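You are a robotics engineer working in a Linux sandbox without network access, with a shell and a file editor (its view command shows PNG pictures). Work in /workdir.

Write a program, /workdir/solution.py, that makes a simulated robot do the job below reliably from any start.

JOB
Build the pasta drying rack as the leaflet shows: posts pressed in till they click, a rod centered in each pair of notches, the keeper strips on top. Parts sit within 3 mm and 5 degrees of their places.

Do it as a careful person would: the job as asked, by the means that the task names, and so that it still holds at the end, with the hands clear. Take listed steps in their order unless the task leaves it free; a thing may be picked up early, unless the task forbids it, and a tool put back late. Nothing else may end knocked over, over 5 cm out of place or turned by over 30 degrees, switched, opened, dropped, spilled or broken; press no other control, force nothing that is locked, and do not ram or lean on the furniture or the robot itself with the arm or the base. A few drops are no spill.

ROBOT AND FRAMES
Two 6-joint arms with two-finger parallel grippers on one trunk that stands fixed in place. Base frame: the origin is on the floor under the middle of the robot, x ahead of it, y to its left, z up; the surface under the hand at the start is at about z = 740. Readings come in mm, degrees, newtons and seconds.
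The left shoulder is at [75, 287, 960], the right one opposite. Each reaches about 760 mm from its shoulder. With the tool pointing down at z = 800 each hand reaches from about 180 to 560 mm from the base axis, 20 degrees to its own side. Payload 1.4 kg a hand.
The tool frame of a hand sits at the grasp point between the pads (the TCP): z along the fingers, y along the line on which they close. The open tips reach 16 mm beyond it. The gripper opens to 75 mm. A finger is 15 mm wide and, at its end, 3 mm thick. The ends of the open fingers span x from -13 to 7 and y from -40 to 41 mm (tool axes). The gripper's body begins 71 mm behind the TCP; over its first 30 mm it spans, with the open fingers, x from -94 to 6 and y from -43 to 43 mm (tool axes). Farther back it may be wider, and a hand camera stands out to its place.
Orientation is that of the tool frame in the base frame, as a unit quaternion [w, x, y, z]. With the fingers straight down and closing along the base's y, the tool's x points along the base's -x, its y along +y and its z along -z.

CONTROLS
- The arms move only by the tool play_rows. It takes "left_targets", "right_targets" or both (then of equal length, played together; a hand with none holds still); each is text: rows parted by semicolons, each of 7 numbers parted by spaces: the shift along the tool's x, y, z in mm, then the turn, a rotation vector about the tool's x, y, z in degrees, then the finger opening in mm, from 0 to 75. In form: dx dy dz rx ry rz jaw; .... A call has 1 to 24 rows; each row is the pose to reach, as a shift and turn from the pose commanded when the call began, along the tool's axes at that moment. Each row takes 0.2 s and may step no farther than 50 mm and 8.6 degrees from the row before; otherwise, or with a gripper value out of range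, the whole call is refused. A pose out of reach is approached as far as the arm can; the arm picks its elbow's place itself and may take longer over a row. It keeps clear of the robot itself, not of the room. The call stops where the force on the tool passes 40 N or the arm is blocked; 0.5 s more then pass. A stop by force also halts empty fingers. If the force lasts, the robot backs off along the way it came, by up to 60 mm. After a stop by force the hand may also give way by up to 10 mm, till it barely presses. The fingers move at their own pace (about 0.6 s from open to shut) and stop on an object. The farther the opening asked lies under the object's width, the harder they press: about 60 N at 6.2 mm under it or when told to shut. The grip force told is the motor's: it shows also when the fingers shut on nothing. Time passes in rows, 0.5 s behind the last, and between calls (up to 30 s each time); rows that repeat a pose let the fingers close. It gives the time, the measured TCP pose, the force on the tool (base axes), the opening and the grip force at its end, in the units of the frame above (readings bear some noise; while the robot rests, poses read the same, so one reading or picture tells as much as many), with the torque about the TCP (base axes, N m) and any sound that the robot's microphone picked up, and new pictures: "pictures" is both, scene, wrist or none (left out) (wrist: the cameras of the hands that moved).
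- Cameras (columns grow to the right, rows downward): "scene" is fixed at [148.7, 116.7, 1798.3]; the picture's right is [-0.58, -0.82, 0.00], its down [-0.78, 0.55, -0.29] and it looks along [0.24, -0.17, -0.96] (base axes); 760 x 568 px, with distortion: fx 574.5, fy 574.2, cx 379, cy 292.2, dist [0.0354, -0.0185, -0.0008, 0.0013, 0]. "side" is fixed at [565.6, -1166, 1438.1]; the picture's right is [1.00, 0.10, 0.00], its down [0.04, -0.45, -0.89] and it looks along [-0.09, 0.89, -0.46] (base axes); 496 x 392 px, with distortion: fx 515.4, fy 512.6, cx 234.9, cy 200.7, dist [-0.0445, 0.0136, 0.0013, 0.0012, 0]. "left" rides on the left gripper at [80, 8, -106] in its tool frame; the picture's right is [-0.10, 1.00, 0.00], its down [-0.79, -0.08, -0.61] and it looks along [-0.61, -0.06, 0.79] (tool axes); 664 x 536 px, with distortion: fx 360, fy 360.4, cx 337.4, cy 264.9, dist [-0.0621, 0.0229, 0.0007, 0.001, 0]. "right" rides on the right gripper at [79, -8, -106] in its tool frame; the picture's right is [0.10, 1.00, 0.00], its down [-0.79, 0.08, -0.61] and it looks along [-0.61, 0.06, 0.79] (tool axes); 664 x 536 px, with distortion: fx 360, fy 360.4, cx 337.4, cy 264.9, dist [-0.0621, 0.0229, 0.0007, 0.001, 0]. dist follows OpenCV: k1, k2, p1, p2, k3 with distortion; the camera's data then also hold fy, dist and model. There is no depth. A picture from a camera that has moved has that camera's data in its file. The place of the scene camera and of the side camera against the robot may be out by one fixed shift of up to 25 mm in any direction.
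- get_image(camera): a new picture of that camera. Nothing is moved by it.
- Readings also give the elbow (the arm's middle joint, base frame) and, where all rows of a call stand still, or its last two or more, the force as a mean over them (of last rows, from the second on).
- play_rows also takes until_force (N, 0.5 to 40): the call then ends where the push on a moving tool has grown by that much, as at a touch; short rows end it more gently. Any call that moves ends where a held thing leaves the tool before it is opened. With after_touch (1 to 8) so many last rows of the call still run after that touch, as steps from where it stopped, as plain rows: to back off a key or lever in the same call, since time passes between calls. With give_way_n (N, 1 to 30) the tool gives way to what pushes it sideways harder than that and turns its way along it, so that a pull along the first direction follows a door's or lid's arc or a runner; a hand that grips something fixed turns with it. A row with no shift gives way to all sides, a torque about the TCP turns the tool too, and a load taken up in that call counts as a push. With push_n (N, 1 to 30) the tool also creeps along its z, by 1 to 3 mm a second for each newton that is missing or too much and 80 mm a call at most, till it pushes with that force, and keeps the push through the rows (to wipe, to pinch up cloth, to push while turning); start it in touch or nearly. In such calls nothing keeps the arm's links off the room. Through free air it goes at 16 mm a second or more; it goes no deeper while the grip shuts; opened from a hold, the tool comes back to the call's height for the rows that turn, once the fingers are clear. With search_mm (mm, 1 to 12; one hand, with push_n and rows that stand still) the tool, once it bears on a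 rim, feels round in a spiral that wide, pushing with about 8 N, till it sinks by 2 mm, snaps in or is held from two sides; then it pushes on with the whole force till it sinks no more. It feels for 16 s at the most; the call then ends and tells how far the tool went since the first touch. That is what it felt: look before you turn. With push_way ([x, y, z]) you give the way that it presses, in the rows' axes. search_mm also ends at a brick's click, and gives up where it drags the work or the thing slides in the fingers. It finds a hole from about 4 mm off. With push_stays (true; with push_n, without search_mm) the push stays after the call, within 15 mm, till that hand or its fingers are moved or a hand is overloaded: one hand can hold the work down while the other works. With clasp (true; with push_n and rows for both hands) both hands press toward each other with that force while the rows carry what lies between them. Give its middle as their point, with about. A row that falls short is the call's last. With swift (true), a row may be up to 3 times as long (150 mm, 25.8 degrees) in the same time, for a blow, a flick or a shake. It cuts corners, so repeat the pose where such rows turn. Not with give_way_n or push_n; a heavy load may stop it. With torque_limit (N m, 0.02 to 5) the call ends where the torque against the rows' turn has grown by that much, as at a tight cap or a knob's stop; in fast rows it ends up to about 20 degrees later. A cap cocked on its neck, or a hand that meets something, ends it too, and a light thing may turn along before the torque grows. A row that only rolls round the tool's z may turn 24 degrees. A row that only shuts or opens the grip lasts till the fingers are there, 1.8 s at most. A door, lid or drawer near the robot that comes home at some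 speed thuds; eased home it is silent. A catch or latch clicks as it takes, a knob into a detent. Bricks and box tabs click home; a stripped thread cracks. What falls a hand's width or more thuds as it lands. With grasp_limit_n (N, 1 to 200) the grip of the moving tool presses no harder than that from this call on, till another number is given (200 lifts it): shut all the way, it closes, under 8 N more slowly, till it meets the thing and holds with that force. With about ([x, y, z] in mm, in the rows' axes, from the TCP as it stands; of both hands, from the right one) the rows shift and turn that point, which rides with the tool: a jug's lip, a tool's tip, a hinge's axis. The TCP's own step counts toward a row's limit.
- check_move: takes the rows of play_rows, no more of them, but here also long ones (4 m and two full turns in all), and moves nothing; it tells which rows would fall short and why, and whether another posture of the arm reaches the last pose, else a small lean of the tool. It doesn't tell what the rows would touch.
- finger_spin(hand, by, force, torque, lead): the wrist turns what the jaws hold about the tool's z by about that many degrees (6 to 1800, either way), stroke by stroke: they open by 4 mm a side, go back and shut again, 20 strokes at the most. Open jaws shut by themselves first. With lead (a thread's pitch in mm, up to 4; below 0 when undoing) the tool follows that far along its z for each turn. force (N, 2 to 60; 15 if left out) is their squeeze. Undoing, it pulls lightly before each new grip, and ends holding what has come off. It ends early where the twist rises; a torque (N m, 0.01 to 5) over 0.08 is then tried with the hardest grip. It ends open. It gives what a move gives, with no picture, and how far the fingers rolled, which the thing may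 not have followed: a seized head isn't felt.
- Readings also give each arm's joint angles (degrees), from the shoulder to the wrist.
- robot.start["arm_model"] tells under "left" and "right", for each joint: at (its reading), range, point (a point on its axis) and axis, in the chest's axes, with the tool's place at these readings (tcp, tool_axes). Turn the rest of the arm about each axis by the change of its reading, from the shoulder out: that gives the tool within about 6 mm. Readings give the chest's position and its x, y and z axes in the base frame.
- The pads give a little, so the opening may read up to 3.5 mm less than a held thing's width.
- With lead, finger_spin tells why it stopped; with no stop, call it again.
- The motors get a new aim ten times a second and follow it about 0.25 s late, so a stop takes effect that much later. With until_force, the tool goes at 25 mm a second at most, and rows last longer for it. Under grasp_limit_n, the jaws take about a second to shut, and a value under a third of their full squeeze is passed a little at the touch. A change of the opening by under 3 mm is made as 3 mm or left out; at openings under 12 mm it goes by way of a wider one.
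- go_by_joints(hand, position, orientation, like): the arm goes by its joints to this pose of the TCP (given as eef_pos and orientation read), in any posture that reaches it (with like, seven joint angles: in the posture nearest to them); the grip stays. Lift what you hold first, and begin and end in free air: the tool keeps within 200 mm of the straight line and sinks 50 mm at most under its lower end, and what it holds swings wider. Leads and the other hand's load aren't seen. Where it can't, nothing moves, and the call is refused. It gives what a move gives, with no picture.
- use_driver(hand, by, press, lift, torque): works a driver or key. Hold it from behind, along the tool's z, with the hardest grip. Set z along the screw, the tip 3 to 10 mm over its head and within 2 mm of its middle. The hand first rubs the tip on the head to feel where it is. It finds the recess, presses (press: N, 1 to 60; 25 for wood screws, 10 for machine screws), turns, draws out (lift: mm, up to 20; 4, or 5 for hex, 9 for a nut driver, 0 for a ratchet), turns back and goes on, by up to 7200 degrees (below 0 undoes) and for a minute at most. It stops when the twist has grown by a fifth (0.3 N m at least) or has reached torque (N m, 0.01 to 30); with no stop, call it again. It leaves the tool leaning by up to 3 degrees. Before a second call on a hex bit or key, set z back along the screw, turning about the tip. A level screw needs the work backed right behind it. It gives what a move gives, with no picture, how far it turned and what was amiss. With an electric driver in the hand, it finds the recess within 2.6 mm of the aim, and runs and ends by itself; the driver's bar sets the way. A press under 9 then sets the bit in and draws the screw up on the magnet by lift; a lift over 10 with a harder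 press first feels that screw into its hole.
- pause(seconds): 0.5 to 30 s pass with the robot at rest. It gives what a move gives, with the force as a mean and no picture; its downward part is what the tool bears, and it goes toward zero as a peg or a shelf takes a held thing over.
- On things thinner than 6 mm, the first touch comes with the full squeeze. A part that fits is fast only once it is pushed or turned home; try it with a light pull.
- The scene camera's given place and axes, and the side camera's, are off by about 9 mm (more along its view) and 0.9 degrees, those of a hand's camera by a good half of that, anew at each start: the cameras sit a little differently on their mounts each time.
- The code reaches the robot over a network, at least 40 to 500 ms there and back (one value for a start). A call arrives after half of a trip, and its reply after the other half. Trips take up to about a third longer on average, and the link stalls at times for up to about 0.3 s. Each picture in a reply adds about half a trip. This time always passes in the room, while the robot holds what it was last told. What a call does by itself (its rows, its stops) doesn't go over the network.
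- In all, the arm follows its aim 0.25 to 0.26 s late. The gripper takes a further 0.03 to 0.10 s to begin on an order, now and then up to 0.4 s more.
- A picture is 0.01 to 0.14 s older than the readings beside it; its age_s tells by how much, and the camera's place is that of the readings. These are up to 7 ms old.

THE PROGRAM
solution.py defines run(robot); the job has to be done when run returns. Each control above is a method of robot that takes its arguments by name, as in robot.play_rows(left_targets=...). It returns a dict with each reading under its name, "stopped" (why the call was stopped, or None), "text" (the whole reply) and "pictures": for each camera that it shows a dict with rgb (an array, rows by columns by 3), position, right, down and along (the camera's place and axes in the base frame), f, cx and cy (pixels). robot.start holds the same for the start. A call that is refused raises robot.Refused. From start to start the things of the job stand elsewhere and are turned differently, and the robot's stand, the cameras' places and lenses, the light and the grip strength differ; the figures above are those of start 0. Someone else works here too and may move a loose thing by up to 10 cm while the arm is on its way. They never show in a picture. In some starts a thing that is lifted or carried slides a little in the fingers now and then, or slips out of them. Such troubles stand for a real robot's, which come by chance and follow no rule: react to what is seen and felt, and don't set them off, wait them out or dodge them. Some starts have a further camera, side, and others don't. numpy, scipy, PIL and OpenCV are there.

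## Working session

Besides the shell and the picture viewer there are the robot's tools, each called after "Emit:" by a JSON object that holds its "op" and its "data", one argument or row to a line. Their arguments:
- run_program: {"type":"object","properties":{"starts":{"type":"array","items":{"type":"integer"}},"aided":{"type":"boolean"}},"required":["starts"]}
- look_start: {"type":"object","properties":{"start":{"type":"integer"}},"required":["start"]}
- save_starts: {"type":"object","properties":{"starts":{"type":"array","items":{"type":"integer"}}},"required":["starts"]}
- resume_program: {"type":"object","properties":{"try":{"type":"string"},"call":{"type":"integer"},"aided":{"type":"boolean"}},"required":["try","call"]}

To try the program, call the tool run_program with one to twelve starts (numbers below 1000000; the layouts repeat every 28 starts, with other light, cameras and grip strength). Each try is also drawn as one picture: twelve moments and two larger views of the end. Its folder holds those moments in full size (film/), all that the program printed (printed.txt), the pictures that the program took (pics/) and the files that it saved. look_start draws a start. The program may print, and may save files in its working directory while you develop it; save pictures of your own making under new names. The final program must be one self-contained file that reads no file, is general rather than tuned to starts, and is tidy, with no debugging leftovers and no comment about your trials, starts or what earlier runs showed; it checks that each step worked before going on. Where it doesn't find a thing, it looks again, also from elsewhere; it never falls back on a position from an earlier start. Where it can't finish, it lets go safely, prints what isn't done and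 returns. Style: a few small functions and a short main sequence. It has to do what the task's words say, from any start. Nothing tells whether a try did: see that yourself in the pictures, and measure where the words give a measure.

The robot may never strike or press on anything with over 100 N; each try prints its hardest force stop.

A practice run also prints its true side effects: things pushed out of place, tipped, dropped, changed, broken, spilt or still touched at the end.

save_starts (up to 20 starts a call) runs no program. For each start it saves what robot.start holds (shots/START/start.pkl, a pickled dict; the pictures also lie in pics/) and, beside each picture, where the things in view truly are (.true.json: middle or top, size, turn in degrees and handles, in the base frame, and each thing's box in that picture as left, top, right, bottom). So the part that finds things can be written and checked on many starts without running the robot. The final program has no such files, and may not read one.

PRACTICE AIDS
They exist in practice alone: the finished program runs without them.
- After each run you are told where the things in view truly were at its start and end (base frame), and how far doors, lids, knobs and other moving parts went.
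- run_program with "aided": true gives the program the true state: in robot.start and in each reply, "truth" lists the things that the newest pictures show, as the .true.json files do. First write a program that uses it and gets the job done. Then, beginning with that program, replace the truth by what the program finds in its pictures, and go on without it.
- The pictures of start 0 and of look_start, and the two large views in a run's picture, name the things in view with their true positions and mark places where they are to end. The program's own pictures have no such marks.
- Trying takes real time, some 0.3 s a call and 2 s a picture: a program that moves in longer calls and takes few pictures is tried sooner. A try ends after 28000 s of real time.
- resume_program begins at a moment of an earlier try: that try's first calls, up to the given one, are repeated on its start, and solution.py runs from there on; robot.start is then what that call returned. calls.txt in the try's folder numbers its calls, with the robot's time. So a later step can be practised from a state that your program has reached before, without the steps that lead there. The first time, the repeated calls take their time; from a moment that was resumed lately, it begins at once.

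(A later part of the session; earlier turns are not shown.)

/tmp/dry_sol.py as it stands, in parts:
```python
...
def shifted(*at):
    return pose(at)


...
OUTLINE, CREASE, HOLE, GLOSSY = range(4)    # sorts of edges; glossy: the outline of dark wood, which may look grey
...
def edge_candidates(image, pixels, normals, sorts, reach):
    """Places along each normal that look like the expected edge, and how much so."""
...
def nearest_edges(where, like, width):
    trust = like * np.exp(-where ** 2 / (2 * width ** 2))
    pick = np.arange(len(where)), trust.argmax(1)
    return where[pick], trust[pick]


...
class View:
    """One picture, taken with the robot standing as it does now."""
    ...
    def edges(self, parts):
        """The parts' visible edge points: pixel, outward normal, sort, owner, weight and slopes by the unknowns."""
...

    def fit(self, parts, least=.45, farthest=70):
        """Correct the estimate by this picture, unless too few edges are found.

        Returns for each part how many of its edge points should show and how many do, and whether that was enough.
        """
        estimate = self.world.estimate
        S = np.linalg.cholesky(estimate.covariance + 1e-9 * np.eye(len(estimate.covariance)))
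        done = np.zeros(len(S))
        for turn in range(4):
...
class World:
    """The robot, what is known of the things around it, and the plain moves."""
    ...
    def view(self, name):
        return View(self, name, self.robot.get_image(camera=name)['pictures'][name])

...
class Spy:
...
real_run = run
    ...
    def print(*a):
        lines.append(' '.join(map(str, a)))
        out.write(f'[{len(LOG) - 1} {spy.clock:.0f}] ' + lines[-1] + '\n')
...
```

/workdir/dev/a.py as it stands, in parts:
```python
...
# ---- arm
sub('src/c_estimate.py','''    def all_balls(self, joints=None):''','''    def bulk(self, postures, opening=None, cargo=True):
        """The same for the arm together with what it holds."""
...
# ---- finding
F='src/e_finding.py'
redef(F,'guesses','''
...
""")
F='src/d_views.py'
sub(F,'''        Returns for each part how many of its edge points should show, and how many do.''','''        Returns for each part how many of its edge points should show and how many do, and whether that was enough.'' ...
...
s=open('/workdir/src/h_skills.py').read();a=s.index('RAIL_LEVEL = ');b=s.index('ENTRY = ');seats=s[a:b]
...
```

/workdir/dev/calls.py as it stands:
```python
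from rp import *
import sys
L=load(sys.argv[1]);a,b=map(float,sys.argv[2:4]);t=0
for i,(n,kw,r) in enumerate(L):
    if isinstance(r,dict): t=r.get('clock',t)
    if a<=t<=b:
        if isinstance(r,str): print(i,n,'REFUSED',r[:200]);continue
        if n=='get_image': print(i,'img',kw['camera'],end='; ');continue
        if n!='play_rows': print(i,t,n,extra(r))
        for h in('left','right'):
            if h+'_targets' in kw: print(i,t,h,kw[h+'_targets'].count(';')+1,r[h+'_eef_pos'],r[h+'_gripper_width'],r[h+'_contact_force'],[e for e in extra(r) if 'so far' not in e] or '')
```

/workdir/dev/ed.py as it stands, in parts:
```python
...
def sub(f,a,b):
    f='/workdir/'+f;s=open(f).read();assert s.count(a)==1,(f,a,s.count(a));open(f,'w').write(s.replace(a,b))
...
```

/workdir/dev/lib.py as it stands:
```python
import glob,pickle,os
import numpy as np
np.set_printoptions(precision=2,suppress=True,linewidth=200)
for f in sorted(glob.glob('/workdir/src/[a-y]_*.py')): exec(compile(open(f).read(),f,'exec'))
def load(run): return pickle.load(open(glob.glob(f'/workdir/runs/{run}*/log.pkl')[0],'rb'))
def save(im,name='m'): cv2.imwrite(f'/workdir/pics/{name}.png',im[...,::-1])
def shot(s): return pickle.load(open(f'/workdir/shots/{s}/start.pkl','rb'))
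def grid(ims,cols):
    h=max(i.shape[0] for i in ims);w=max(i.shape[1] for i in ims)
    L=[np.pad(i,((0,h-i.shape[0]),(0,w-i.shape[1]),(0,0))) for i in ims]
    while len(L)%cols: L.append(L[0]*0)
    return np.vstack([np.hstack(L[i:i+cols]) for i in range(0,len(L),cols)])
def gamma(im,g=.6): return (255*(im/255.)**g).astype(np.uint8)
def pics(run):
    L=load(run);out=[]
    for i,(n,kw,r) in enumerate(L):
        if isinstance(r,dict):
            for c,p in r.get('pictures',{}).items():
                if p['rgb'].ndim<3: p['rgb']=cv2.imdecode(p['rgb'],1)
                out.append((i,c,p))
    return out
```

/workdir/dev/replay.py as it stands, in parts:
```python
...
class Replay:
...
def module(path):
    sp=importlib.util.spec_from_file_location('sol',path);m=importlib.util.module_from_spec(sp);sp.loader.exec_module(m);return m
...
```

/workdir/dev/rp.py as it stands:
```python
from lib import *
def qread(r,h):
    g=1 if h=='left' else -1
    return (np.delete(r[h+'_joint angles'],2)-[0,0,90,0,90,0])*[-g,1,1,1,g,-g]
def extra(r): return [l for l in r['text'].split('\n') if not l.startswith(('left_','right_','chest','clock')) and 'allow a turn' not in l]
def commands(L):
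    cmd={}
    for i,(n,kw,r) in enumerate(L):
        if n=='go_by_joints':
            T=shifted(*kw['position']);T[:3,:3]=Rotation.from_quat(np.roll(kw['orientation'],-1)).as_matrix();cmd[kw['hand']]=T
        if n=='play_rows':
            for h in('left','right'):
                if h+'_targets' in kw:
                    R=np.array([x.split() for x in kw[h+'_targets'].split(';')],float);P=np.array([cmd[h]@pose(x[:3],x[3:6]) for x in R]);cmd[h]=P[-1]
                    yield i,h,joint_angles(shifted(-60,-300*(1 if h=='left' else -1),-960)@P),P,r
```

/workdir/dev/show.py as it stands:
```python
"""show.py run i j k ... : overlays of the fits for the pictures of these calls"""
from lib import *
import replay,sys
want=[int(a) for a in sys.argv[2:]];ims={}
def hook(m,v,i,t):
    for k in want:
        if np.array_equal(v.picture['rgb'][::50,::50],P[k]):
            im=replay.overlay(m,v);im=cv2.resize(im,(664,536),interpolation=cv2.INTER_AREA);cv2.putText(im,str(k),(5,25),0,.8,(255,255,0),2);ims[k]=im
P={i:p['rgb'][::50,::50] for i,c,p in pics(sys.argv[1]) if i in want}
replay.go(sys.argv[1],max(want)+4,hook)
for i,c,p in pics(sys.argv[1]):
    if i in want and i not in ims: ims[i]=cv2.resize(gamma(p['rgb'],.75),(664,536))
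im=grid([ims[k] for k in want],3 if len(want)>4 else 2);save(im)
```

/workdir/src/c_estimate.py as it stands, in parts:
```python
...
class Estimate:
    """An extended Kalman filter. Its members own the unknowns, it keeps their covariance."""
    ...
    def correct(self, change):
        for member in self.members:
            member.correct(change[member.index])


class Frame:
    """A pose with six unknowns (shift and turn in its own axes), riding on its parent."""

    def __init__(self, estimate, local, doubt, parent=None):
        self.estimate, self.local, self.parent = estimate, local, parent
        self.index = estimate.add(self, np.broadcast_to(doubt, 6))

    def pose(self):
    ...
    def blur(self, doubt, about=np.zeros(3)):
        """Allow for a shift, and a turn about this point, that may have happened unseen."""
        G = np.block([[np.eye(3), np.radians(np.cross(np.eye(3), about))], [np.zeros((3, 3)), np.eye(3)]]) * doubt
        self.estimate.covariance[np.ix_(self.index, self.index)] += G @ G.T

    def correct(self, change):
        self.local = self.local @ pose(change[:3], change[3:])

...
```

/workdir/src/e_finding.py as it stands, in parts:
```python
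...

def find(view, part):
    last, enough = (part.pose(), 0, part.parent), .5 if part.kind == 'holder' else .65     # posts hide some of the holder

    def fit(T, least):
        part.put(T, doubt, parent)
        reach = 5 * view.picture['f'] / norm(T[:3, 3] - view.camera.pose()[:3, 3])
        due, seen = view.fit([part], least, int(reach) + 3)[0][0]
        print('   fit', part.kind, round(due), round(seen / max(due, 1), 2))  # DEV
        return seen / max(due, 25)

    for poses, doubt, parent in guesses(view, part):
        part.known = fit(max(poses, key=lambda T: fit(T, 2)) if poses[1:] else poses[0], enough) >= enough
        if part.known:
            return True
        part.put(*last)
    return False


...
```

```bash
cd /workdir/dev; export PYTHONPATH=$PYTHONPATH:/workdir/dev OMP_NUM_THREADS=1 OPENBLAS_NUM_THREADS=1; python calls.py 018_start43 102 111;echo; python calls.py 018_start45 603 611; echo; python calls.py 018_start51 305 314
```

```text
42 104.6 right 5 [512.5, -380.0, 1013.3] 10.6 [-0.8, 0.3, -2.8] 
43 106.4 right 5 [511.1, -380.5, 1029.2] 10.6 [0.6, 0.0, -2.1] 
44 108.9 right 24 [540.5, -275.8, 1064.4] 0.0 [0.5, 0.1, 0.5] ['stopped in row 6 (right hand): the held thing left the tool; the commanded pose is now the measured one']
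45 109.9 go_by_joints []

274 604.4 left 3 [236.9, -140.9, 779.9] 35.9 [-0.6, 1.2, -0.4] 
275 605.8 left 1 [236.9, -141.3, 780.2] 21.5 [-0.4, 1.5, -0.2] 
276 608.3 left 7 [240.2, -143.5, 829.0] 0.0 [-0.4, 0.5, 0.2] ['stopped in row 7 (left hand): the held thing left the tool; the commanded pose is now the measured one']
277 609.5 go_by_joints []

167 306.7 left 5 [297.7, 146.9, 788.3] 35.5 [0.1, 0.8, 2.5] 
168 307.9 left 3 [297.8, 147.7, 778.6] 35.5 [0.2, 0.7, 2.9] 
169 309.4 left 5 [296.6, 145.8, 758.3] 35.5 [0.7, 1.0, 2.0] 
170 310.4 left 1 [296.6, 145.8, 758.3] 21.5 [-1.0, 1.3, 1.6] 
171 312.6 left 7 [299.0, 147.3, 803.8] 0.0 [-0.6, -0.1, -0.3] ['stopped in row 7 (left hand): the held thing left the tool; the commanded pose is now the measured one']
172 313.3 go_by_joints []
```

```bash
cd /workdir/runs; dmesg 2>/dev/null | grep -i -E 'oom|killed' | tail -4 | cut -c1-200; sed -n '/^\[505 /,/^\[560 /p' 018_start55/dev.txt | grep -v 'sits post\|sits rail' | cut -c1-150 | head -50; echo ...; grep -E 'audit|sits rod' 018_start55/dev.txt | tail -12 | cut -c1-100
```

```text
[505 987] DROPPED rod [ 505.11  268.57 1078.43]
[506 988] fill: a part has slipped out
[509 998]   gone rod 70 25
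[510 998]    peak 1.21 [521. 347. 760.] 90
[510 998]    peak 1.08 [455.61 375.65 760.  ] 92
[510 998]    peak 0.91 [533.68 319.03 760.  ] 58
[510 998]    fit rod 70 0.94
[510 998]    peak 1.21 [521. 350. 760.] 90
[510 998]    peak 1.08 [455.61 375.65 760.  ] 92
[510 998]    peak 0.91 [533.68 319.03 760.  ] 58
[510 998]    fit rod 72 0.42
[510 998]    fit rod 63 0.76
[510 998]   sits rod 0.95 -0.11 True
[510 998]   sits rod 1.06 -0.1 True
[510 998] fill rod [-64.   0.] left 1.4 [-5.3   0.   14.57] [ 0.34  0.   -0.94] t 997.6
[510 998]   watch right 111 4.6
[515 1016]   confirm rod ('left', 'scene') [[118, 88], [17, 16]] [566. 518.]
[519 1024]   grasp miss [ 2.91  3.76  1.36 -0.64  0.59  0.52]
[520 1025]   shut [ 2.1   2.49  0.87 -0.39  0.45  0.11] 10.5
[523 1027]   confirm rod ('left', 'scene') [[61, 44], [10, 8]] [566. 519.]
[523 1027]   in hand [-6.98 -0.01 12.54] [ 0.34  0.   -0.94] 10.5
[528 1037]   confirm rod ('right', 'left', 'scene') [[138, 88], [62, 46], [21, 19]] [1555. 1406.]
[528 1037]   in hand [-7.27 -0.06 12.71] [ 0.32  0.   -0.95] 10.5
[531 1044]   over [ 0.49 14.69] [ 0.35  0.05 -0.08]
[532 1046]   down 3 [0.13 3.08] [ 2.1 -3.1  0.5]
[533 1048]   down -1.5 [ 1.09 -0.71] [0.3 0.6 1. ]
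[536 1048]   confirm rod ('right', 'left', 'scene') [[117, 84], [53, 41], [22, 20]] [1509. 1393.]
[536 1048]   in hand [-8.54 -0.03 12.54] [ 0.32  0.   -0.95] 10.5
[537 1052]   down 30 [ 3.11 28.33] [-3.   3.4 -3.5]
[540 1052]   confirm rod ('right', 'left', 'scene') [[135, 84], [61, 49], [18, 18]] [1562. 1439.]
[540 1052]   in hand [-10.32   0.01  12.43] [ 0.33  0.   -0.95] 10.5
[543 1059]   over [ 0.93 17.66] [-0.1  -0.2  -0.01]
[544 1061]   down 3 [1.05 1.61] [ 2.6 -4.7  1.5]
[545 1062]   down -1.5 [ 1.35 -0.29] [ 1.1 -1.   4.5]
[548 1062]   confirm rod ('right', 'left', 'scene') [[117, 83], [52, 41], [21, 20]] [1523. 1397.]
[548 1062]   in hand [-11.49   0.03  12.34] [ 0.33  0.   -0.94] 10.5
[549 1067]   down 30 [ 2.93 26.92] [-3.   2.9 -2.1]
[552 1067]   confirm rod ('right', 'left', 'scene') [[137, 87], [61, 49], [19, 18]] [1548. 1395.]
[552 1067]   in hand [-15.34   0.05  12.44] [ 0.33  0.   -0.94] 10.5
[555 1074]   over [ 0.63 17.99] [ 0.07 -0.11 -0.17]
[556 1076]   down 3 [0.1 2.9] [ 2.4 -3.7  2.4]
[557 1077]   down -1.5 [ 0.64 -0.34] [ 1.2 -2.4  3.9]
[560 1077]   confirm rod ('right', 'left', 'scene') [[118, 82], [52, 39], [17, 16]] [1539. 1403.]
...
[748 1396]   sits rod 0.98 -0.23 True
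[748 1396]   sits rod 1.07 -0.08 True
[748 1396]   sits rod 1.55 -0.16 True
[822 1523]   sits rod 0.12 -0.15 True
[822 1523]   sits rod 1.07 -0.14 True
[822 1523]   sits rod 0.99 -0.25 True
[822 1523]   sits rod 1.16 -0.16 True
[822 1523]   sits rod 0.79 -0.27 True
[822 1523]   sits rod 0.52 -0.15 True
[822 1523]   sits rod 1.31 -0.33 True
[822 1523]   sits rod 1.27 -0.25 True
[822 1523]   sits rod 2.07 -0.29 True
```

View /workdir/runs/018_start55/film.png

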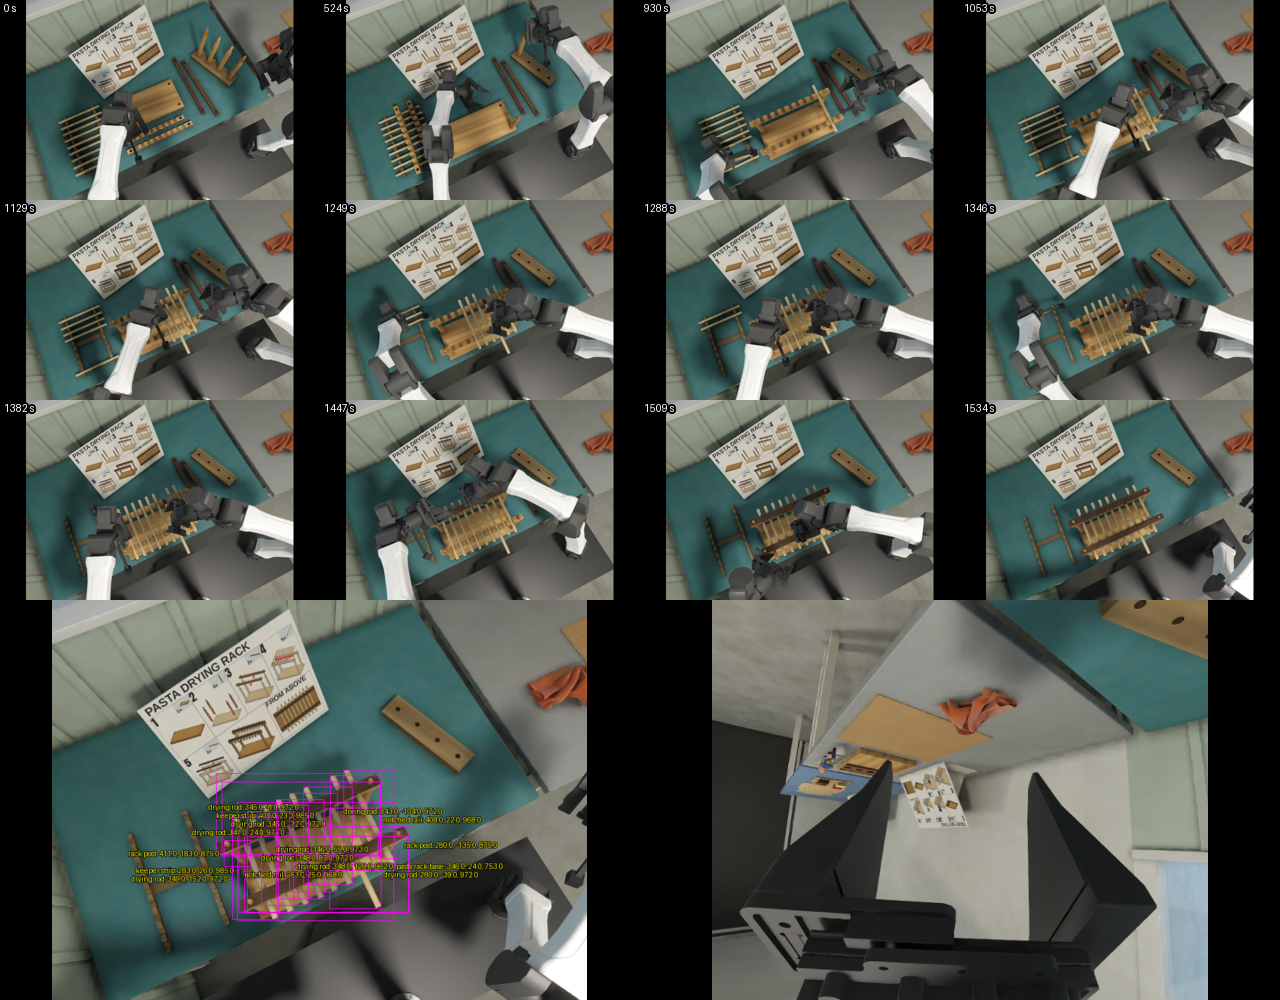

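```bash
cd /workdir/runs; f() { sed -n "/^\[$2 /,/^\[$3 /p" 018_start$1/dev.txt | grep -v '  sits\|watch' | cut -c1-140 | head -$4; echo; }; f 48 414 999 8; f 59 515 999 22; f 51 248 999 8; f 43 1496 9999 10; f 41 523 9999 3; grep -B12 -m1 'no way' 018_start41/dev.txt | grep -v '  sits\|watch'| cut -c1-140; echo;  grep -B12 -m1 'no way' 018_start56/dev.txt | grep -v '  sits\|watch'| cut -c1-140
```

```text
[414 706] fill: a part has slipped out
[418 713]    peak 1.68 [350.9  -31.54 760.  ] 8
[418 713]    peak 1.03 [   0.03 -671.13  760.  ] 28
[418 713]    fit rod 53 0.87
[418 713] fill: no way to bring a rod to its place
[418 713] fill: no way to bring a rod to its place
[418 713] fill: no way to bring a rod to its place
[418 713] fill: no way to bring a rod to its place

[515 839] fill: a part has slipped out
[519 848]    peak 1.68 [537.45 104.43 760.  ] 16
[519 848]    fit rod 54 0.67
[519 848] fill rod [-32.   0.] left 1.2 [-2.39  0.    6.58] [ 0.34  0.   -0.94] t 848.5
[524 868]   confirm rod ('left', 'scene') [[99, 1], [24, 16]] [736. 663.]
[524 868]   confirm rod ('left', 'scene') [[102, 1], [25, 15]] [735. 662.]
[524 868]   confirm rod ('left', 'scene') [[96, 1], [25, 18]] [735. 662.]
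[524 868] fill: a rod is not where it was
[530 890]    peak 1.67 [537.45 104.43 760.  ] 16
[530 890]    fit rod 54 0.68
[530 890] fill rod [-32.   0.] left 2.4 [-13.81   0.     6.76] [ 0.26  0.   -0.97] t 889.6
[535 912]   confirm rod ('left', 'scene') [[126, 1], [29, 21]] [685. 625.]
[535 912]   confirm rod ('left', 'scene') [[126, 1], [28, 25]] [685. 625.]
[535 912]   confirm rod ('left', 'scene') [[128, 1], [26, 21]] [685. 625.]
[535 912] fill: a rod is not where it was
[540 929]    peak 1.68 [537.45 104.43 760.  ] 16
[540 929]    fit rod 54 0.65
[540 929] fill rod [-32.   0.] left 4.0 [8.5  0.   6.06] [ 0.5   0.   -0.87] t 929.0
[545 948]   confirm rod ('left', 'scene') [[95, 1], [5, 2]] [640. 592.]
[545 948]   confirm rod ('left', 'scene') [[93, 1], [0, 0]] [640. 592.]
[545 948]   confirm rod ('left', 'scene') [[93, 1], [0, 0]] [640. 592.]
[545 948] fill: a rod is not where it was

[248 444] fill: a part has slipped out
[252 454]    fit post 32 0.12
[252 454]    fit post 34 0.15
[252 454]    fit post 35 0.03
[252 454]    fit post 29 0.36
[252 454]    fit post 27 0.07
[252 454]    peak 1.72 [476. 353. 760.] 0
[252 454]    peak 1.23 [270.76 164.67 760.  ] 96

[1496 2111] fill: a part has slipped out
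[1500 2119]    peak 1.35 [694.76 411.67 760.  ] 80
[1500 2119]    peak 0.98 [482. 617. 760.] 0
[1500 2119]    fit rod 51 1.0
[1500 2119] fill: no way to bring a rod to its place
[1500 2119] fill: no way to bring a rod to its place
[1500 2119] fill: no way to bring a rod to its place
[1500 2119] fill: no way to bring a rod to its place
[1500 2119] fill: no way to bring a rod to its place
[1500 2119] fill: no way to bring a rod to its place

[523 1017] bring_base_near: a part has slipped out
[527 1024]    fit post 44 0.07
[527 1024]    fit post 42 0.02

[563 1098]   shut [-0.41 -1.28  0.58 -0.25 -0.07 -0.01] 20.7
[567 1105]   confirm post ('right', 'scene') [[95, 91], [37, 32]] [284. 255.]
[570 1110]   grasp miss [-0.55  0.45  0.68 -0.13  0.24  0.3 ]
[571 1111]   shut [-0.51  0.5   0.66 -0.18  0.24  0.01] 20.7
[572 1113]   pulling [array([ 9.26, -1.74, -0.13]), array([ 2.19, -1.3 , -0.03])]
[573 1114]   pulling [array([ 3.89, -2.15, -0.2 ]), array([ 4.47, -1.98,  0.13])]
[574 1115]   pulling [array([ 1.89, -3.75, -0.17]), array([ 5.41, -2.89,  0.48])]
[575 1116]   pulling [array([ 0.92, -2.44,  0.19]), array([ 5.05, -1.64,  0.11])]
[583 1124]   confirm base ('scene', 'left', 'right') [[83, 80], [96, 90], [167, 161]] [255. 217.]
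[584 1124]   confirm post ['left'] [[91, 83]] [96. 90.]
[585 1124]   confirm post ['right'] [[94, 77]] [168. 162.]
[585 1124] pulled [-1.92 -4.06  0.08  0.02 -0.02  0.99]
[585 1124] fill: no way to bring a post to its place

[629 1109]   confirm post ('left', 'right', 'scene') [[137, 117], [79, 53], [44, 29]] [383. 344.]
[629 1109]   in hand [176.05  -0.07   5.88] [ 0.11  0.   -0.99] 20.5
[631 1114]   over [10.77 28.51] [-0.15  1.56 -2.86]
[632 1115]   down 34 [11.46 30.13] [ 0.2 -0.1 -3.2]
[635 1115]   confirm post ('left', 'right', 'scene') [[137, 115], [79, 57], [44, 30]] [382. 354.]
[635 1115]   in hand [175.7   -0.02   5.5 ] [ 0.11  0.   -0.99] 20.5
[637 1120]   over [15.16 28.9 ] [ 0.12  1.7  -3.46]
[638 1122]   down 34 [17.25 29.94] [ 1.   0.2 -4.5]
[638 1122] fill: a post does not go in
[638 1122] fill: no way to bring a post to its place
```

```bash
cd /workdir/dev; export PYTHONPATH=$PYTHONPATH:/workdir/dev OMP_NUM_THREADS=1 OPENBLAS_NUM_THREADS=1; cat > lastscene.py <<'EOF'
from lib import *
import sys
ims=[]
for run in sys.argv[1:]:
    f=sorted(glob.glob(f'/workdir/runs/{run}/pics/*_scene.png'),key=lambda s:int(s.split('/')[-1].split('_')[0]))[-1]
    im=gamma(cv2.imread(f)[...,::-1],.8).copy();cv2.putText(im,run[-2:],(5,25),0,.8,(255,255,0),2);ims.append(cv2.resize(im,(660,494),interpolation=cv2.INTER_AREA))
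save(grid(ims,3))
EOF
python lastscene.py 018_start48 018_start59 018_start51 018_start41 018_start56 018_start45
```

```text
(no output)
```

View /workdir/pics/m.png

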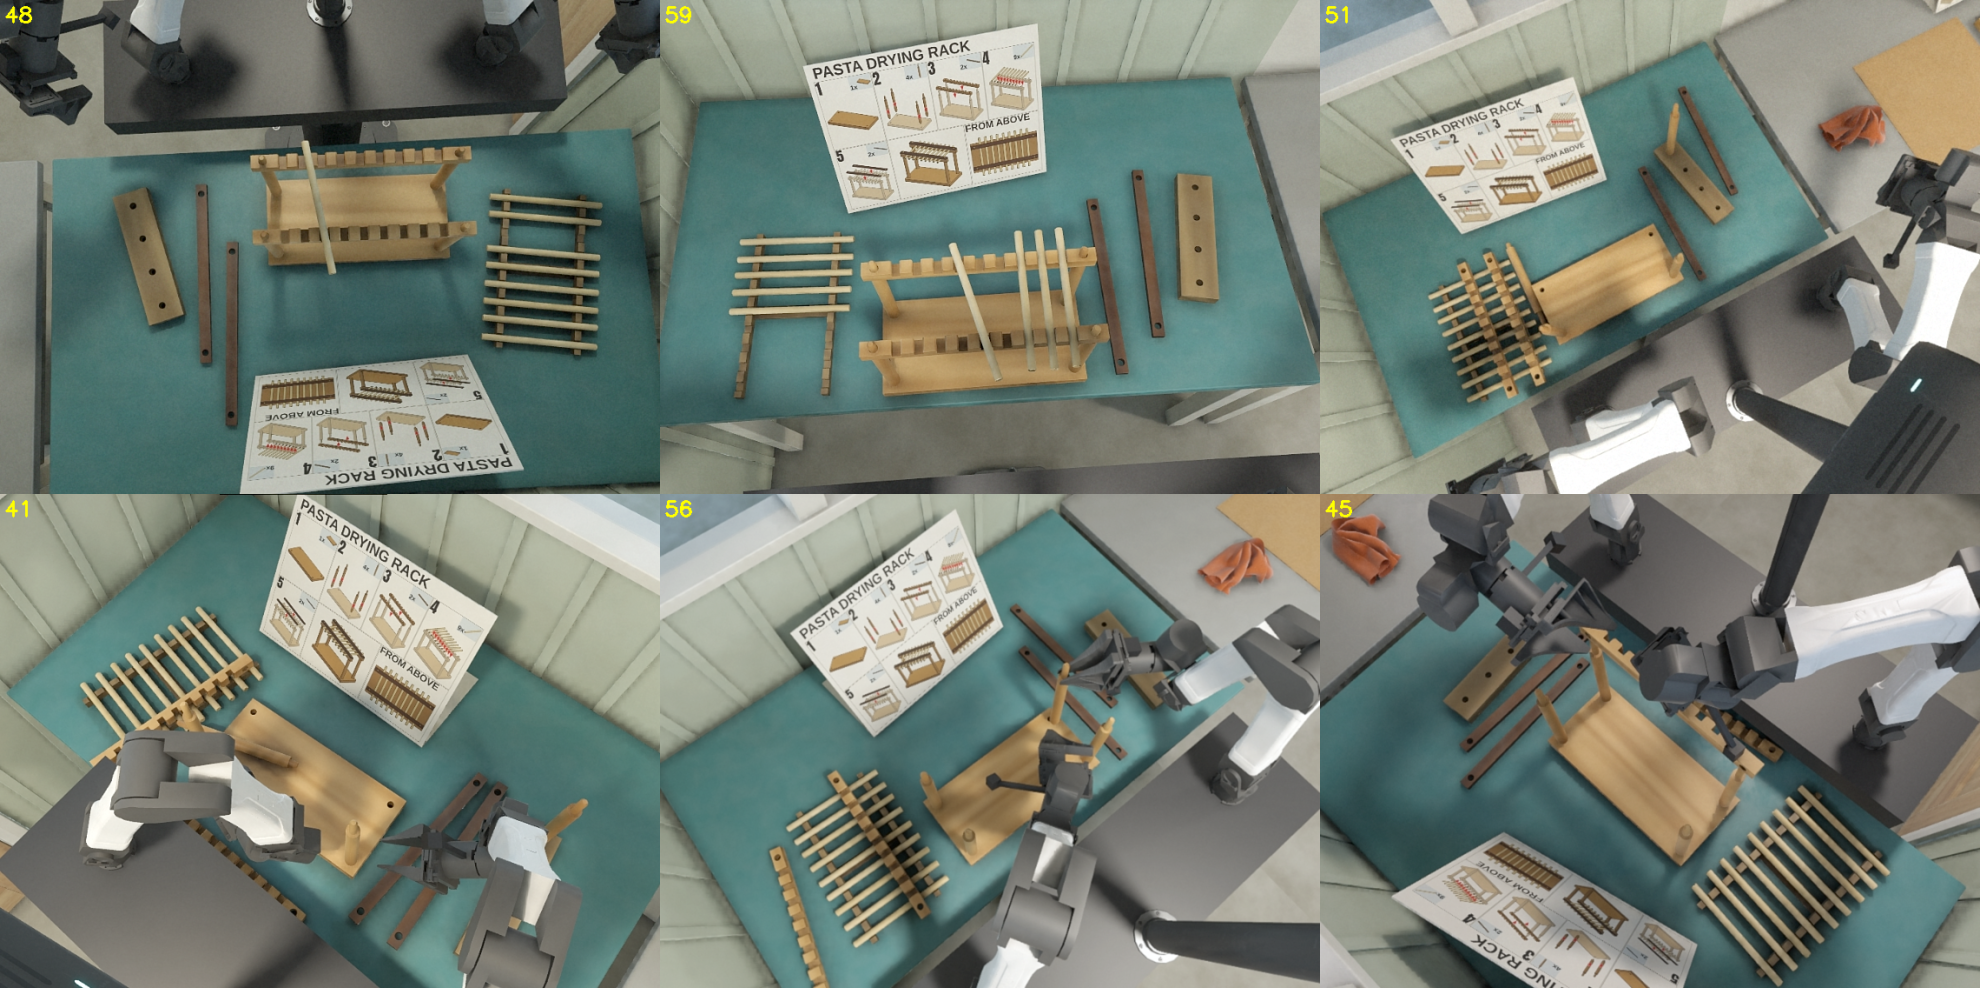

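```bash
cd /workdir/runs; f() { echo "== $1"; awk -v a=$2 -v b=$3 '{n=substr($1,2)+0} n>=a && n<=b' 018_start$1/dev.txt | grep -v '  sits\|watch\|peak\|fit post [0-9]* 0\.[0-5]' | cut -c1-130 | head -$4; }; f 41 86 135 32; f 43 250 330 30
```

```text
== 41
[86 203] fill: a part has slipped out
[90 212]    fit post 102 0.61
[90 212]    fit post 102 0.62
[90 212]    fit post 102 0.62
[90 212]    fit post 83 0.85
[90 212]    fit post 90 0.85
[90 212]    fit post 83 0.85
[114 272] fill post [160.  62.] right 0.4 [175.74   0.     8.44] [-0.09  0.   -1.  ] t 271.8
[119 285]   confirm post ('right', 'scene') [[80, 35], [37, 29]] [310. 296.]
[122 290]   grasp miss [-0.24  1.09  0.46 -0.04  0.24  0.18]
[123 291]   shut [-0.14  0.78  0.69  0.    0.21 -0.09] 20.1
[126 293]   confirm post ('right', 'scene') [[69, 32], [39, 30]] [264. 248.]
[126 293]   in hand [177.8   -0.1    8.69] [-0.09 -0.   -1.  ] 20.1
[131 301]   confirm post ('left', 'right', 'scene') [[108, 7], [74, 0], [16, 3]] [222. 194.]
[131 301]   confirm post ('left', 'right', 'scene') [[111, 82], [70, 48], [13, 4]] [220. 198.]
[131 301]   in hand [181.78   0.13  -2.49] [-0.09  0.   -1.  ] 20.1
[134 306]   over [ 0.65 14.84] [ 0.02  0.33 -0.02]
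[135 308]   down 7 [0.48 9.68] [ 0.1 -0.4  2.5]
== 43
[252 472]   confirm post ('right', 'scene') [[125, 125], [50, 47]] [214. 182.]
[256 480]   grasp miss [ 2.01 -0.15 -0.43 -0.07  0.69  0.04]
[257 481]   shut [ 1.9  -1.08 -0.55  0.22  0.69 -0.06] 20.5
[260 483]   confirm post ('right', 'scene') [[104, 79], [29, 24]] [214. 185.]
[260 483]   in hand [174.33  -0.03   2.35] [-0.65 -0.   -0.76] 20.5
[265 491]   confirm post ('left', 'right', 'scene') [[95, 92], [104, 75], [14, 13]] [327. 284.]
[265 491]   in hand [174.16  -0.07   2.03] [-0.65 -0.   -0.76] 20.5
[268 497]   over [ 0.64 21.78] [ 0.09 -0.1  -0.05]
[269 499]   down 7 [11.37 15.8 ] [0.1 2.6 4.3]
[270 500]   down 34 [10.63 34.62] [ 0.4  0.3 -2.9]
[273 500]   confirm post ('left', 'right', 'scene') [[92, 91], [105, 69], [14, 13]] [325. 280.]
[273 500]   in hand [174.27  -0.08   2.09] [-0.64 -0.   -0.77] 20.5
[278 509]   over [ 0.66 19.35] [ 0.11 -0.01  0.03]
[279 511]   down 7 [0.27 5.84] [0.3 0.4 1.2]
[280 513]   down -1.5 [2.67 1.57] [3.8 3.6 4.6]
[283 513]   confirm post ('left', 'right', 'scene') [[98, 97], [104, 70], [12, 11]] [304. 265.]
[283 513]   in hand [174.24  -0.12   1.82] [-0.63 -0.   -0.78] 20.5
[288 518]   confirm post ('left', 'right', 'scene') [[97, 94], [124, 116], [37, 33]] [435. 383.]
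[288 518] fill post [-160.  -62.] right 1.1 [175.   0.   0.] [-0.87  0.   -0.5 ] t 518.1
[294 538]   confirm post ('right', 'scene') [[142, 111], [51, 48]] [158. 145.]
[297 544]   grasp miss [-0.52 -0.37  0.55  0.24  0.11 -0.08]
[298 545]   shut [-0.59 -0.31  1.11  0.22 -0.01 -0.08] 20.8
[301 547]   confirm post ('right', 'scene') [[109, 66], [31, 23]] [150. 139.]
[301 547]   in hand [175.24   0.07  -0.5 ] [-0.87 -0.   -0.5 ] 20.5
[305 553]   confirm post ('left', 'right', 'scene') [[110, 85], [128, 98], [14, 10]] [390. 353.]
[305 553]   in hand [176.78   0.05   1.2 ] [-0.86 -0.01 -0.51] 20.5
[307 557]   over [20.62 36.3 ] [ 0.07 -3.08 -0.3 ]
[308 558]   down 34 [22.92 36.83] [2.8 1.4 4.4]
[311 558]   confirm post ('left', 'right', 'scene') [[113, 92], [117, 90], [12, 8]] [377. 346.]
[311 558]   in hand [178.71   0.03   2.41] [-0.8 -0.  -0.6] 20.5
```

```bash
cd /workdir/dev; export PYTHONPATH=$PYTHONPATH:/workdir/dev OMP_NUM_THREADS=1 OPENBLAS_NUM_THREADS=1; python calls.py 018_start43 547 566 | cut -c1-200; python show.py 018_start43 293 300 303 304 305 309 2>&1 | tail -3; cp ../pics/m.png ../pics/m2.png;  python show.py 018_start41 90 118 125 129 2>&1 | tail -3
```

```text
299 547.3 right 7 [375.3, -392.6, 992.5] 20.5 [-0.2, 0.2, -3.7] 
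300 img right; 301 img scene; 302 552.7 right 17 [415.8, -117.6, 992.6] 20.5 [-2.0, -1.7, -1.2] 
303 img left; 304 img right; 305 img scene; 306 555.8 right 3 [415.2, -119.2, 992.3] 20.5 [3.1, 1.2, 3.2] 
307 557.1 right 3 [422.1, -114.8, 991.4] 20.5 [0.6, -0.2, 7.1] 
308 558.4 right 3 [423.3, -114.0, 992.8] 20.5 [2.8, 1.4, 4.4] 
309 img left; 310 img right; 311 img scene; 312 561.9 right 5 [414.9, -120.4, 993.5] 20.5 [2.1, 2.6, 3.6] 
313 563.2 right 3 [417.5, -117.4, 992.6] 20.5 [-0.7, -0.6, 7.1] 
314 564.5 right 3 [418.1, -118.0, 993.9] 20.5 [1.8, 1.0, 4.8] 
315 img left; 316 img right; 317 img scene; 
```

View /workdir/pics/m2.png

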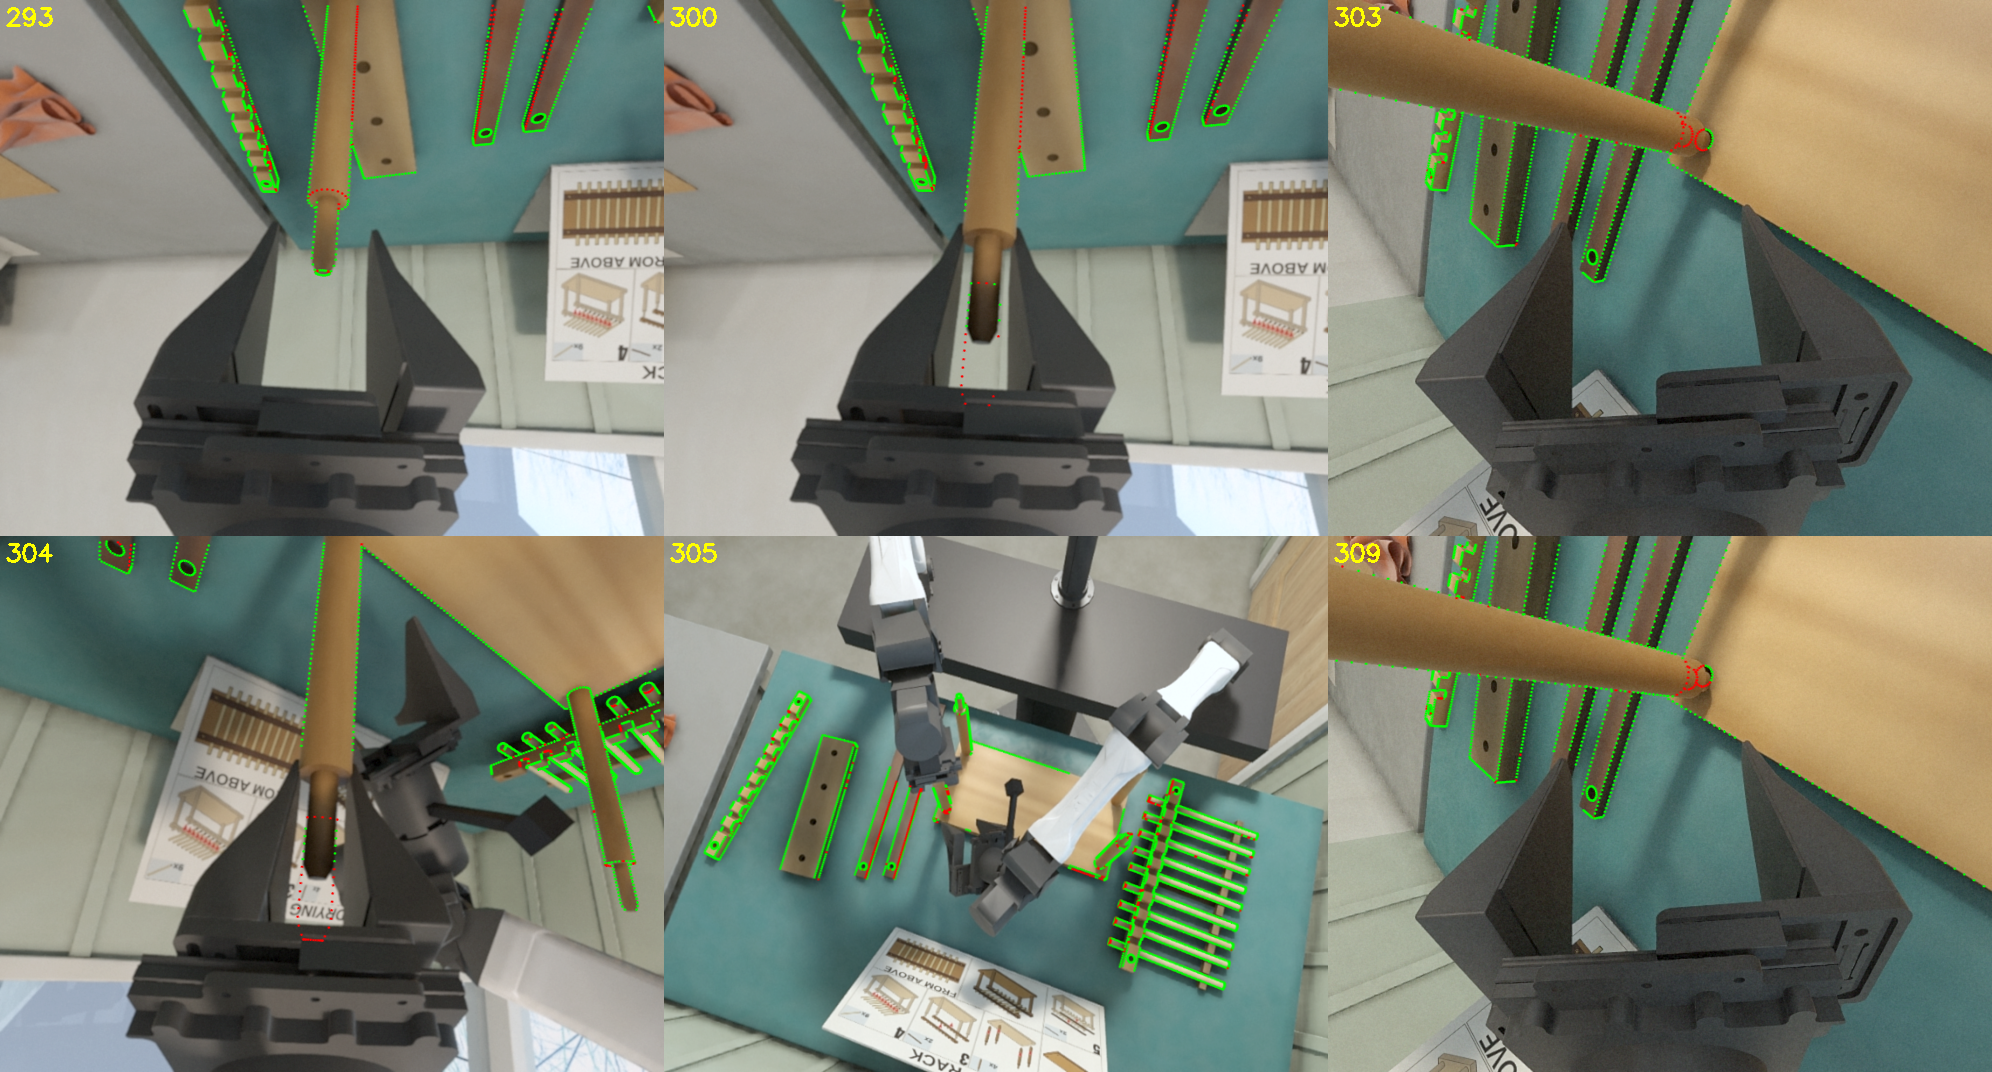

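View /workdir/pics/m.png

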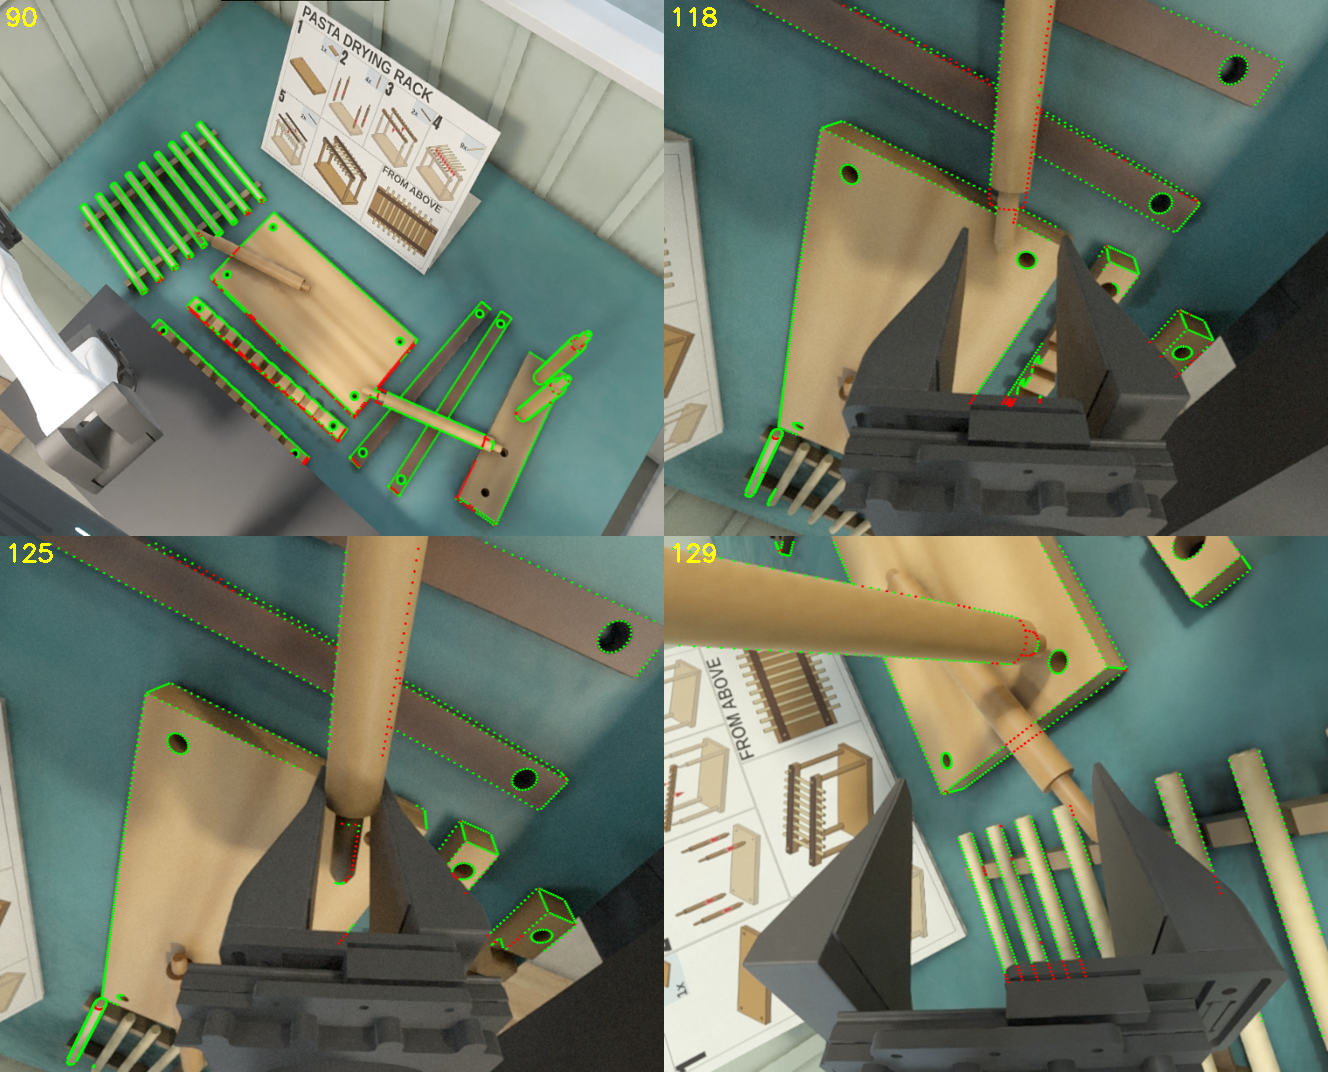

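```bash
cd /workdir/dev; export PYTHONPATH=$PYTHONPATH:/workdir/dev OMP_NUM_THREADS=1 OPENBLAS_NUM_THREADS=1; cat > /tmp/e.py <<'EOF'
from ed import *
sub('src/c_estimate.py','''            member.correct(change[member.index])
''','''            member.correct(change[member.index])

    def saved(self):
        return self.covariance.copy(), [dict(vars(member)) for member in self.members]

    def restore(self, saved):
        self.covariance = saved[0].copy()
        for member, state in zip(self.members, saved[1]):
            vars(member).update(state)
''')
sub('src/d_views.py','''    def fit(self, parts, least''','''    def agreement(self, part):
        """Grows with each of the part's edge points that shows where it should, and shrinks with each that does not."""
        pixels, normals, sorts, _, weight, _ = self.edges([part])
        if not len(pixels):
            return 0
        miss, trust = nearest_edges(*edge_candidates(self.image, pixels, normals, sorts, 2), 1)
        return (weight * (sorts != CREASE)) @ (((trust > .12) & (np.abs(miss) < 1.5)) - .3)

    def fit(self, parts, least''')
sub('src/e_finding.py','''def find(view, part):''','''def realign(part, views):
    """Slide a bar along its length to where most of it shows, which its long edges leave open; tells whether it moved."""
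    home, merits = part.local, {}
    for shift in (*range(-36, 37, 4), *range(44, 101, 8), *range(-100, -43, 8)):
        part.local = home @ shifted(shift, 0, 0)
        merits[shift] = sum(view.agreement(part) for view in views) - (shift != 0) * (6 + abs(shift) / 12)
    shift = max(merits, key=merits.get)
    part.local = home @ shifted(shift, 0, 0)
    part.blur([4 * (shift != 0), 0, 0, 0, 0, 0])
    realign.last = merits  # DEV
    return shift != 0


def find(view, part):''')
EOF
python /tmp/e.py; ./mk.sh dry
cat > axial.py <<'EOF'
"""axial.py RUN... : what the lengthwise search says at each confirm of logged tries; also dumps states after losses"""
from lib import *
import replay,sys,time,pickle
new=replay.module('/tmp/dry_sol.py')
for run in sys.argv[1:]:
    r=replay.Replay(run);m=replay.module(r.dir+'/solution.py');m.print=lambda *a,**k:None
    m.View.agreement=new.View.agreement;got=[];view=m.World.view;out=[];T=[0,0]
    def v2(w,n): got.append(view(w,n));return got[-1]
    m.World.view=v2
    def c2(w,part,cams,*a,c=m.confirm):
        got.clear();ok=c(w,part,cams,*a)
        if part.kind!='base':
            s=new.Estimate.saved(w.estimate);t=time.time();new.realign(part,got);T[0]+=time.time()-t;T[1]+=1;new.Estimate.restore(w.estimate,s)
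            M=new.realign.last;k=max((k for k in M if k),key=M.get)
            if M[k]>M[0]-3: out.append(f'{r.i}{part.kind[:2]}{"h" if isinstance(part.parent,m.Arm) else ""}:{k}({M[k]-M[0]:.0f})')
        return ok
    m.confirm=c2
    try: m.real_run(m.Spy(r))
    except replay.End: pass
    print(run,T[1],'%.2fs'%(T[0]/T[1]),*out[:40],flush=True)
EOF
(python axial.py 017_start46 017_start29 > /tmp/a1 2>&1 & python axial.py 017_start47 017_start53 > /tmp/a2 2>&1; wait); cat /tmp/a1 /tmp/a2
```

```text
017_start46 112 0.40s 75poh:-8(3) 94poh:-8(-1) 263poh:-20(-1) 296poh:-16(1)
017_start29 130 0.40s 43poh:-20(0) 267poh:-8(1) 766sth:4(-3)
017_start47 113 0.38s 57poh:-8(1) 232poh:-12(-2) 237poh:-8(-1) 267poh:-4(-1) 279poh:-8(-1) 563roh:4(1) 568ro:4(4) 690ro:-8(2)
017_start53 114 0.38s 48poh:-20(9) 56poh:-24(10)
```

```bash
cd /workdir/dev; export PYTHONPATH=$PYTHONPATH:/workdir/dev OMP_NUM_THREADS=1 OPENBLAS_NUM_THREADS=1; python show.py 017_start53 47 55 54 74 2>&1 | tail -3
```

```text
(no output)
```

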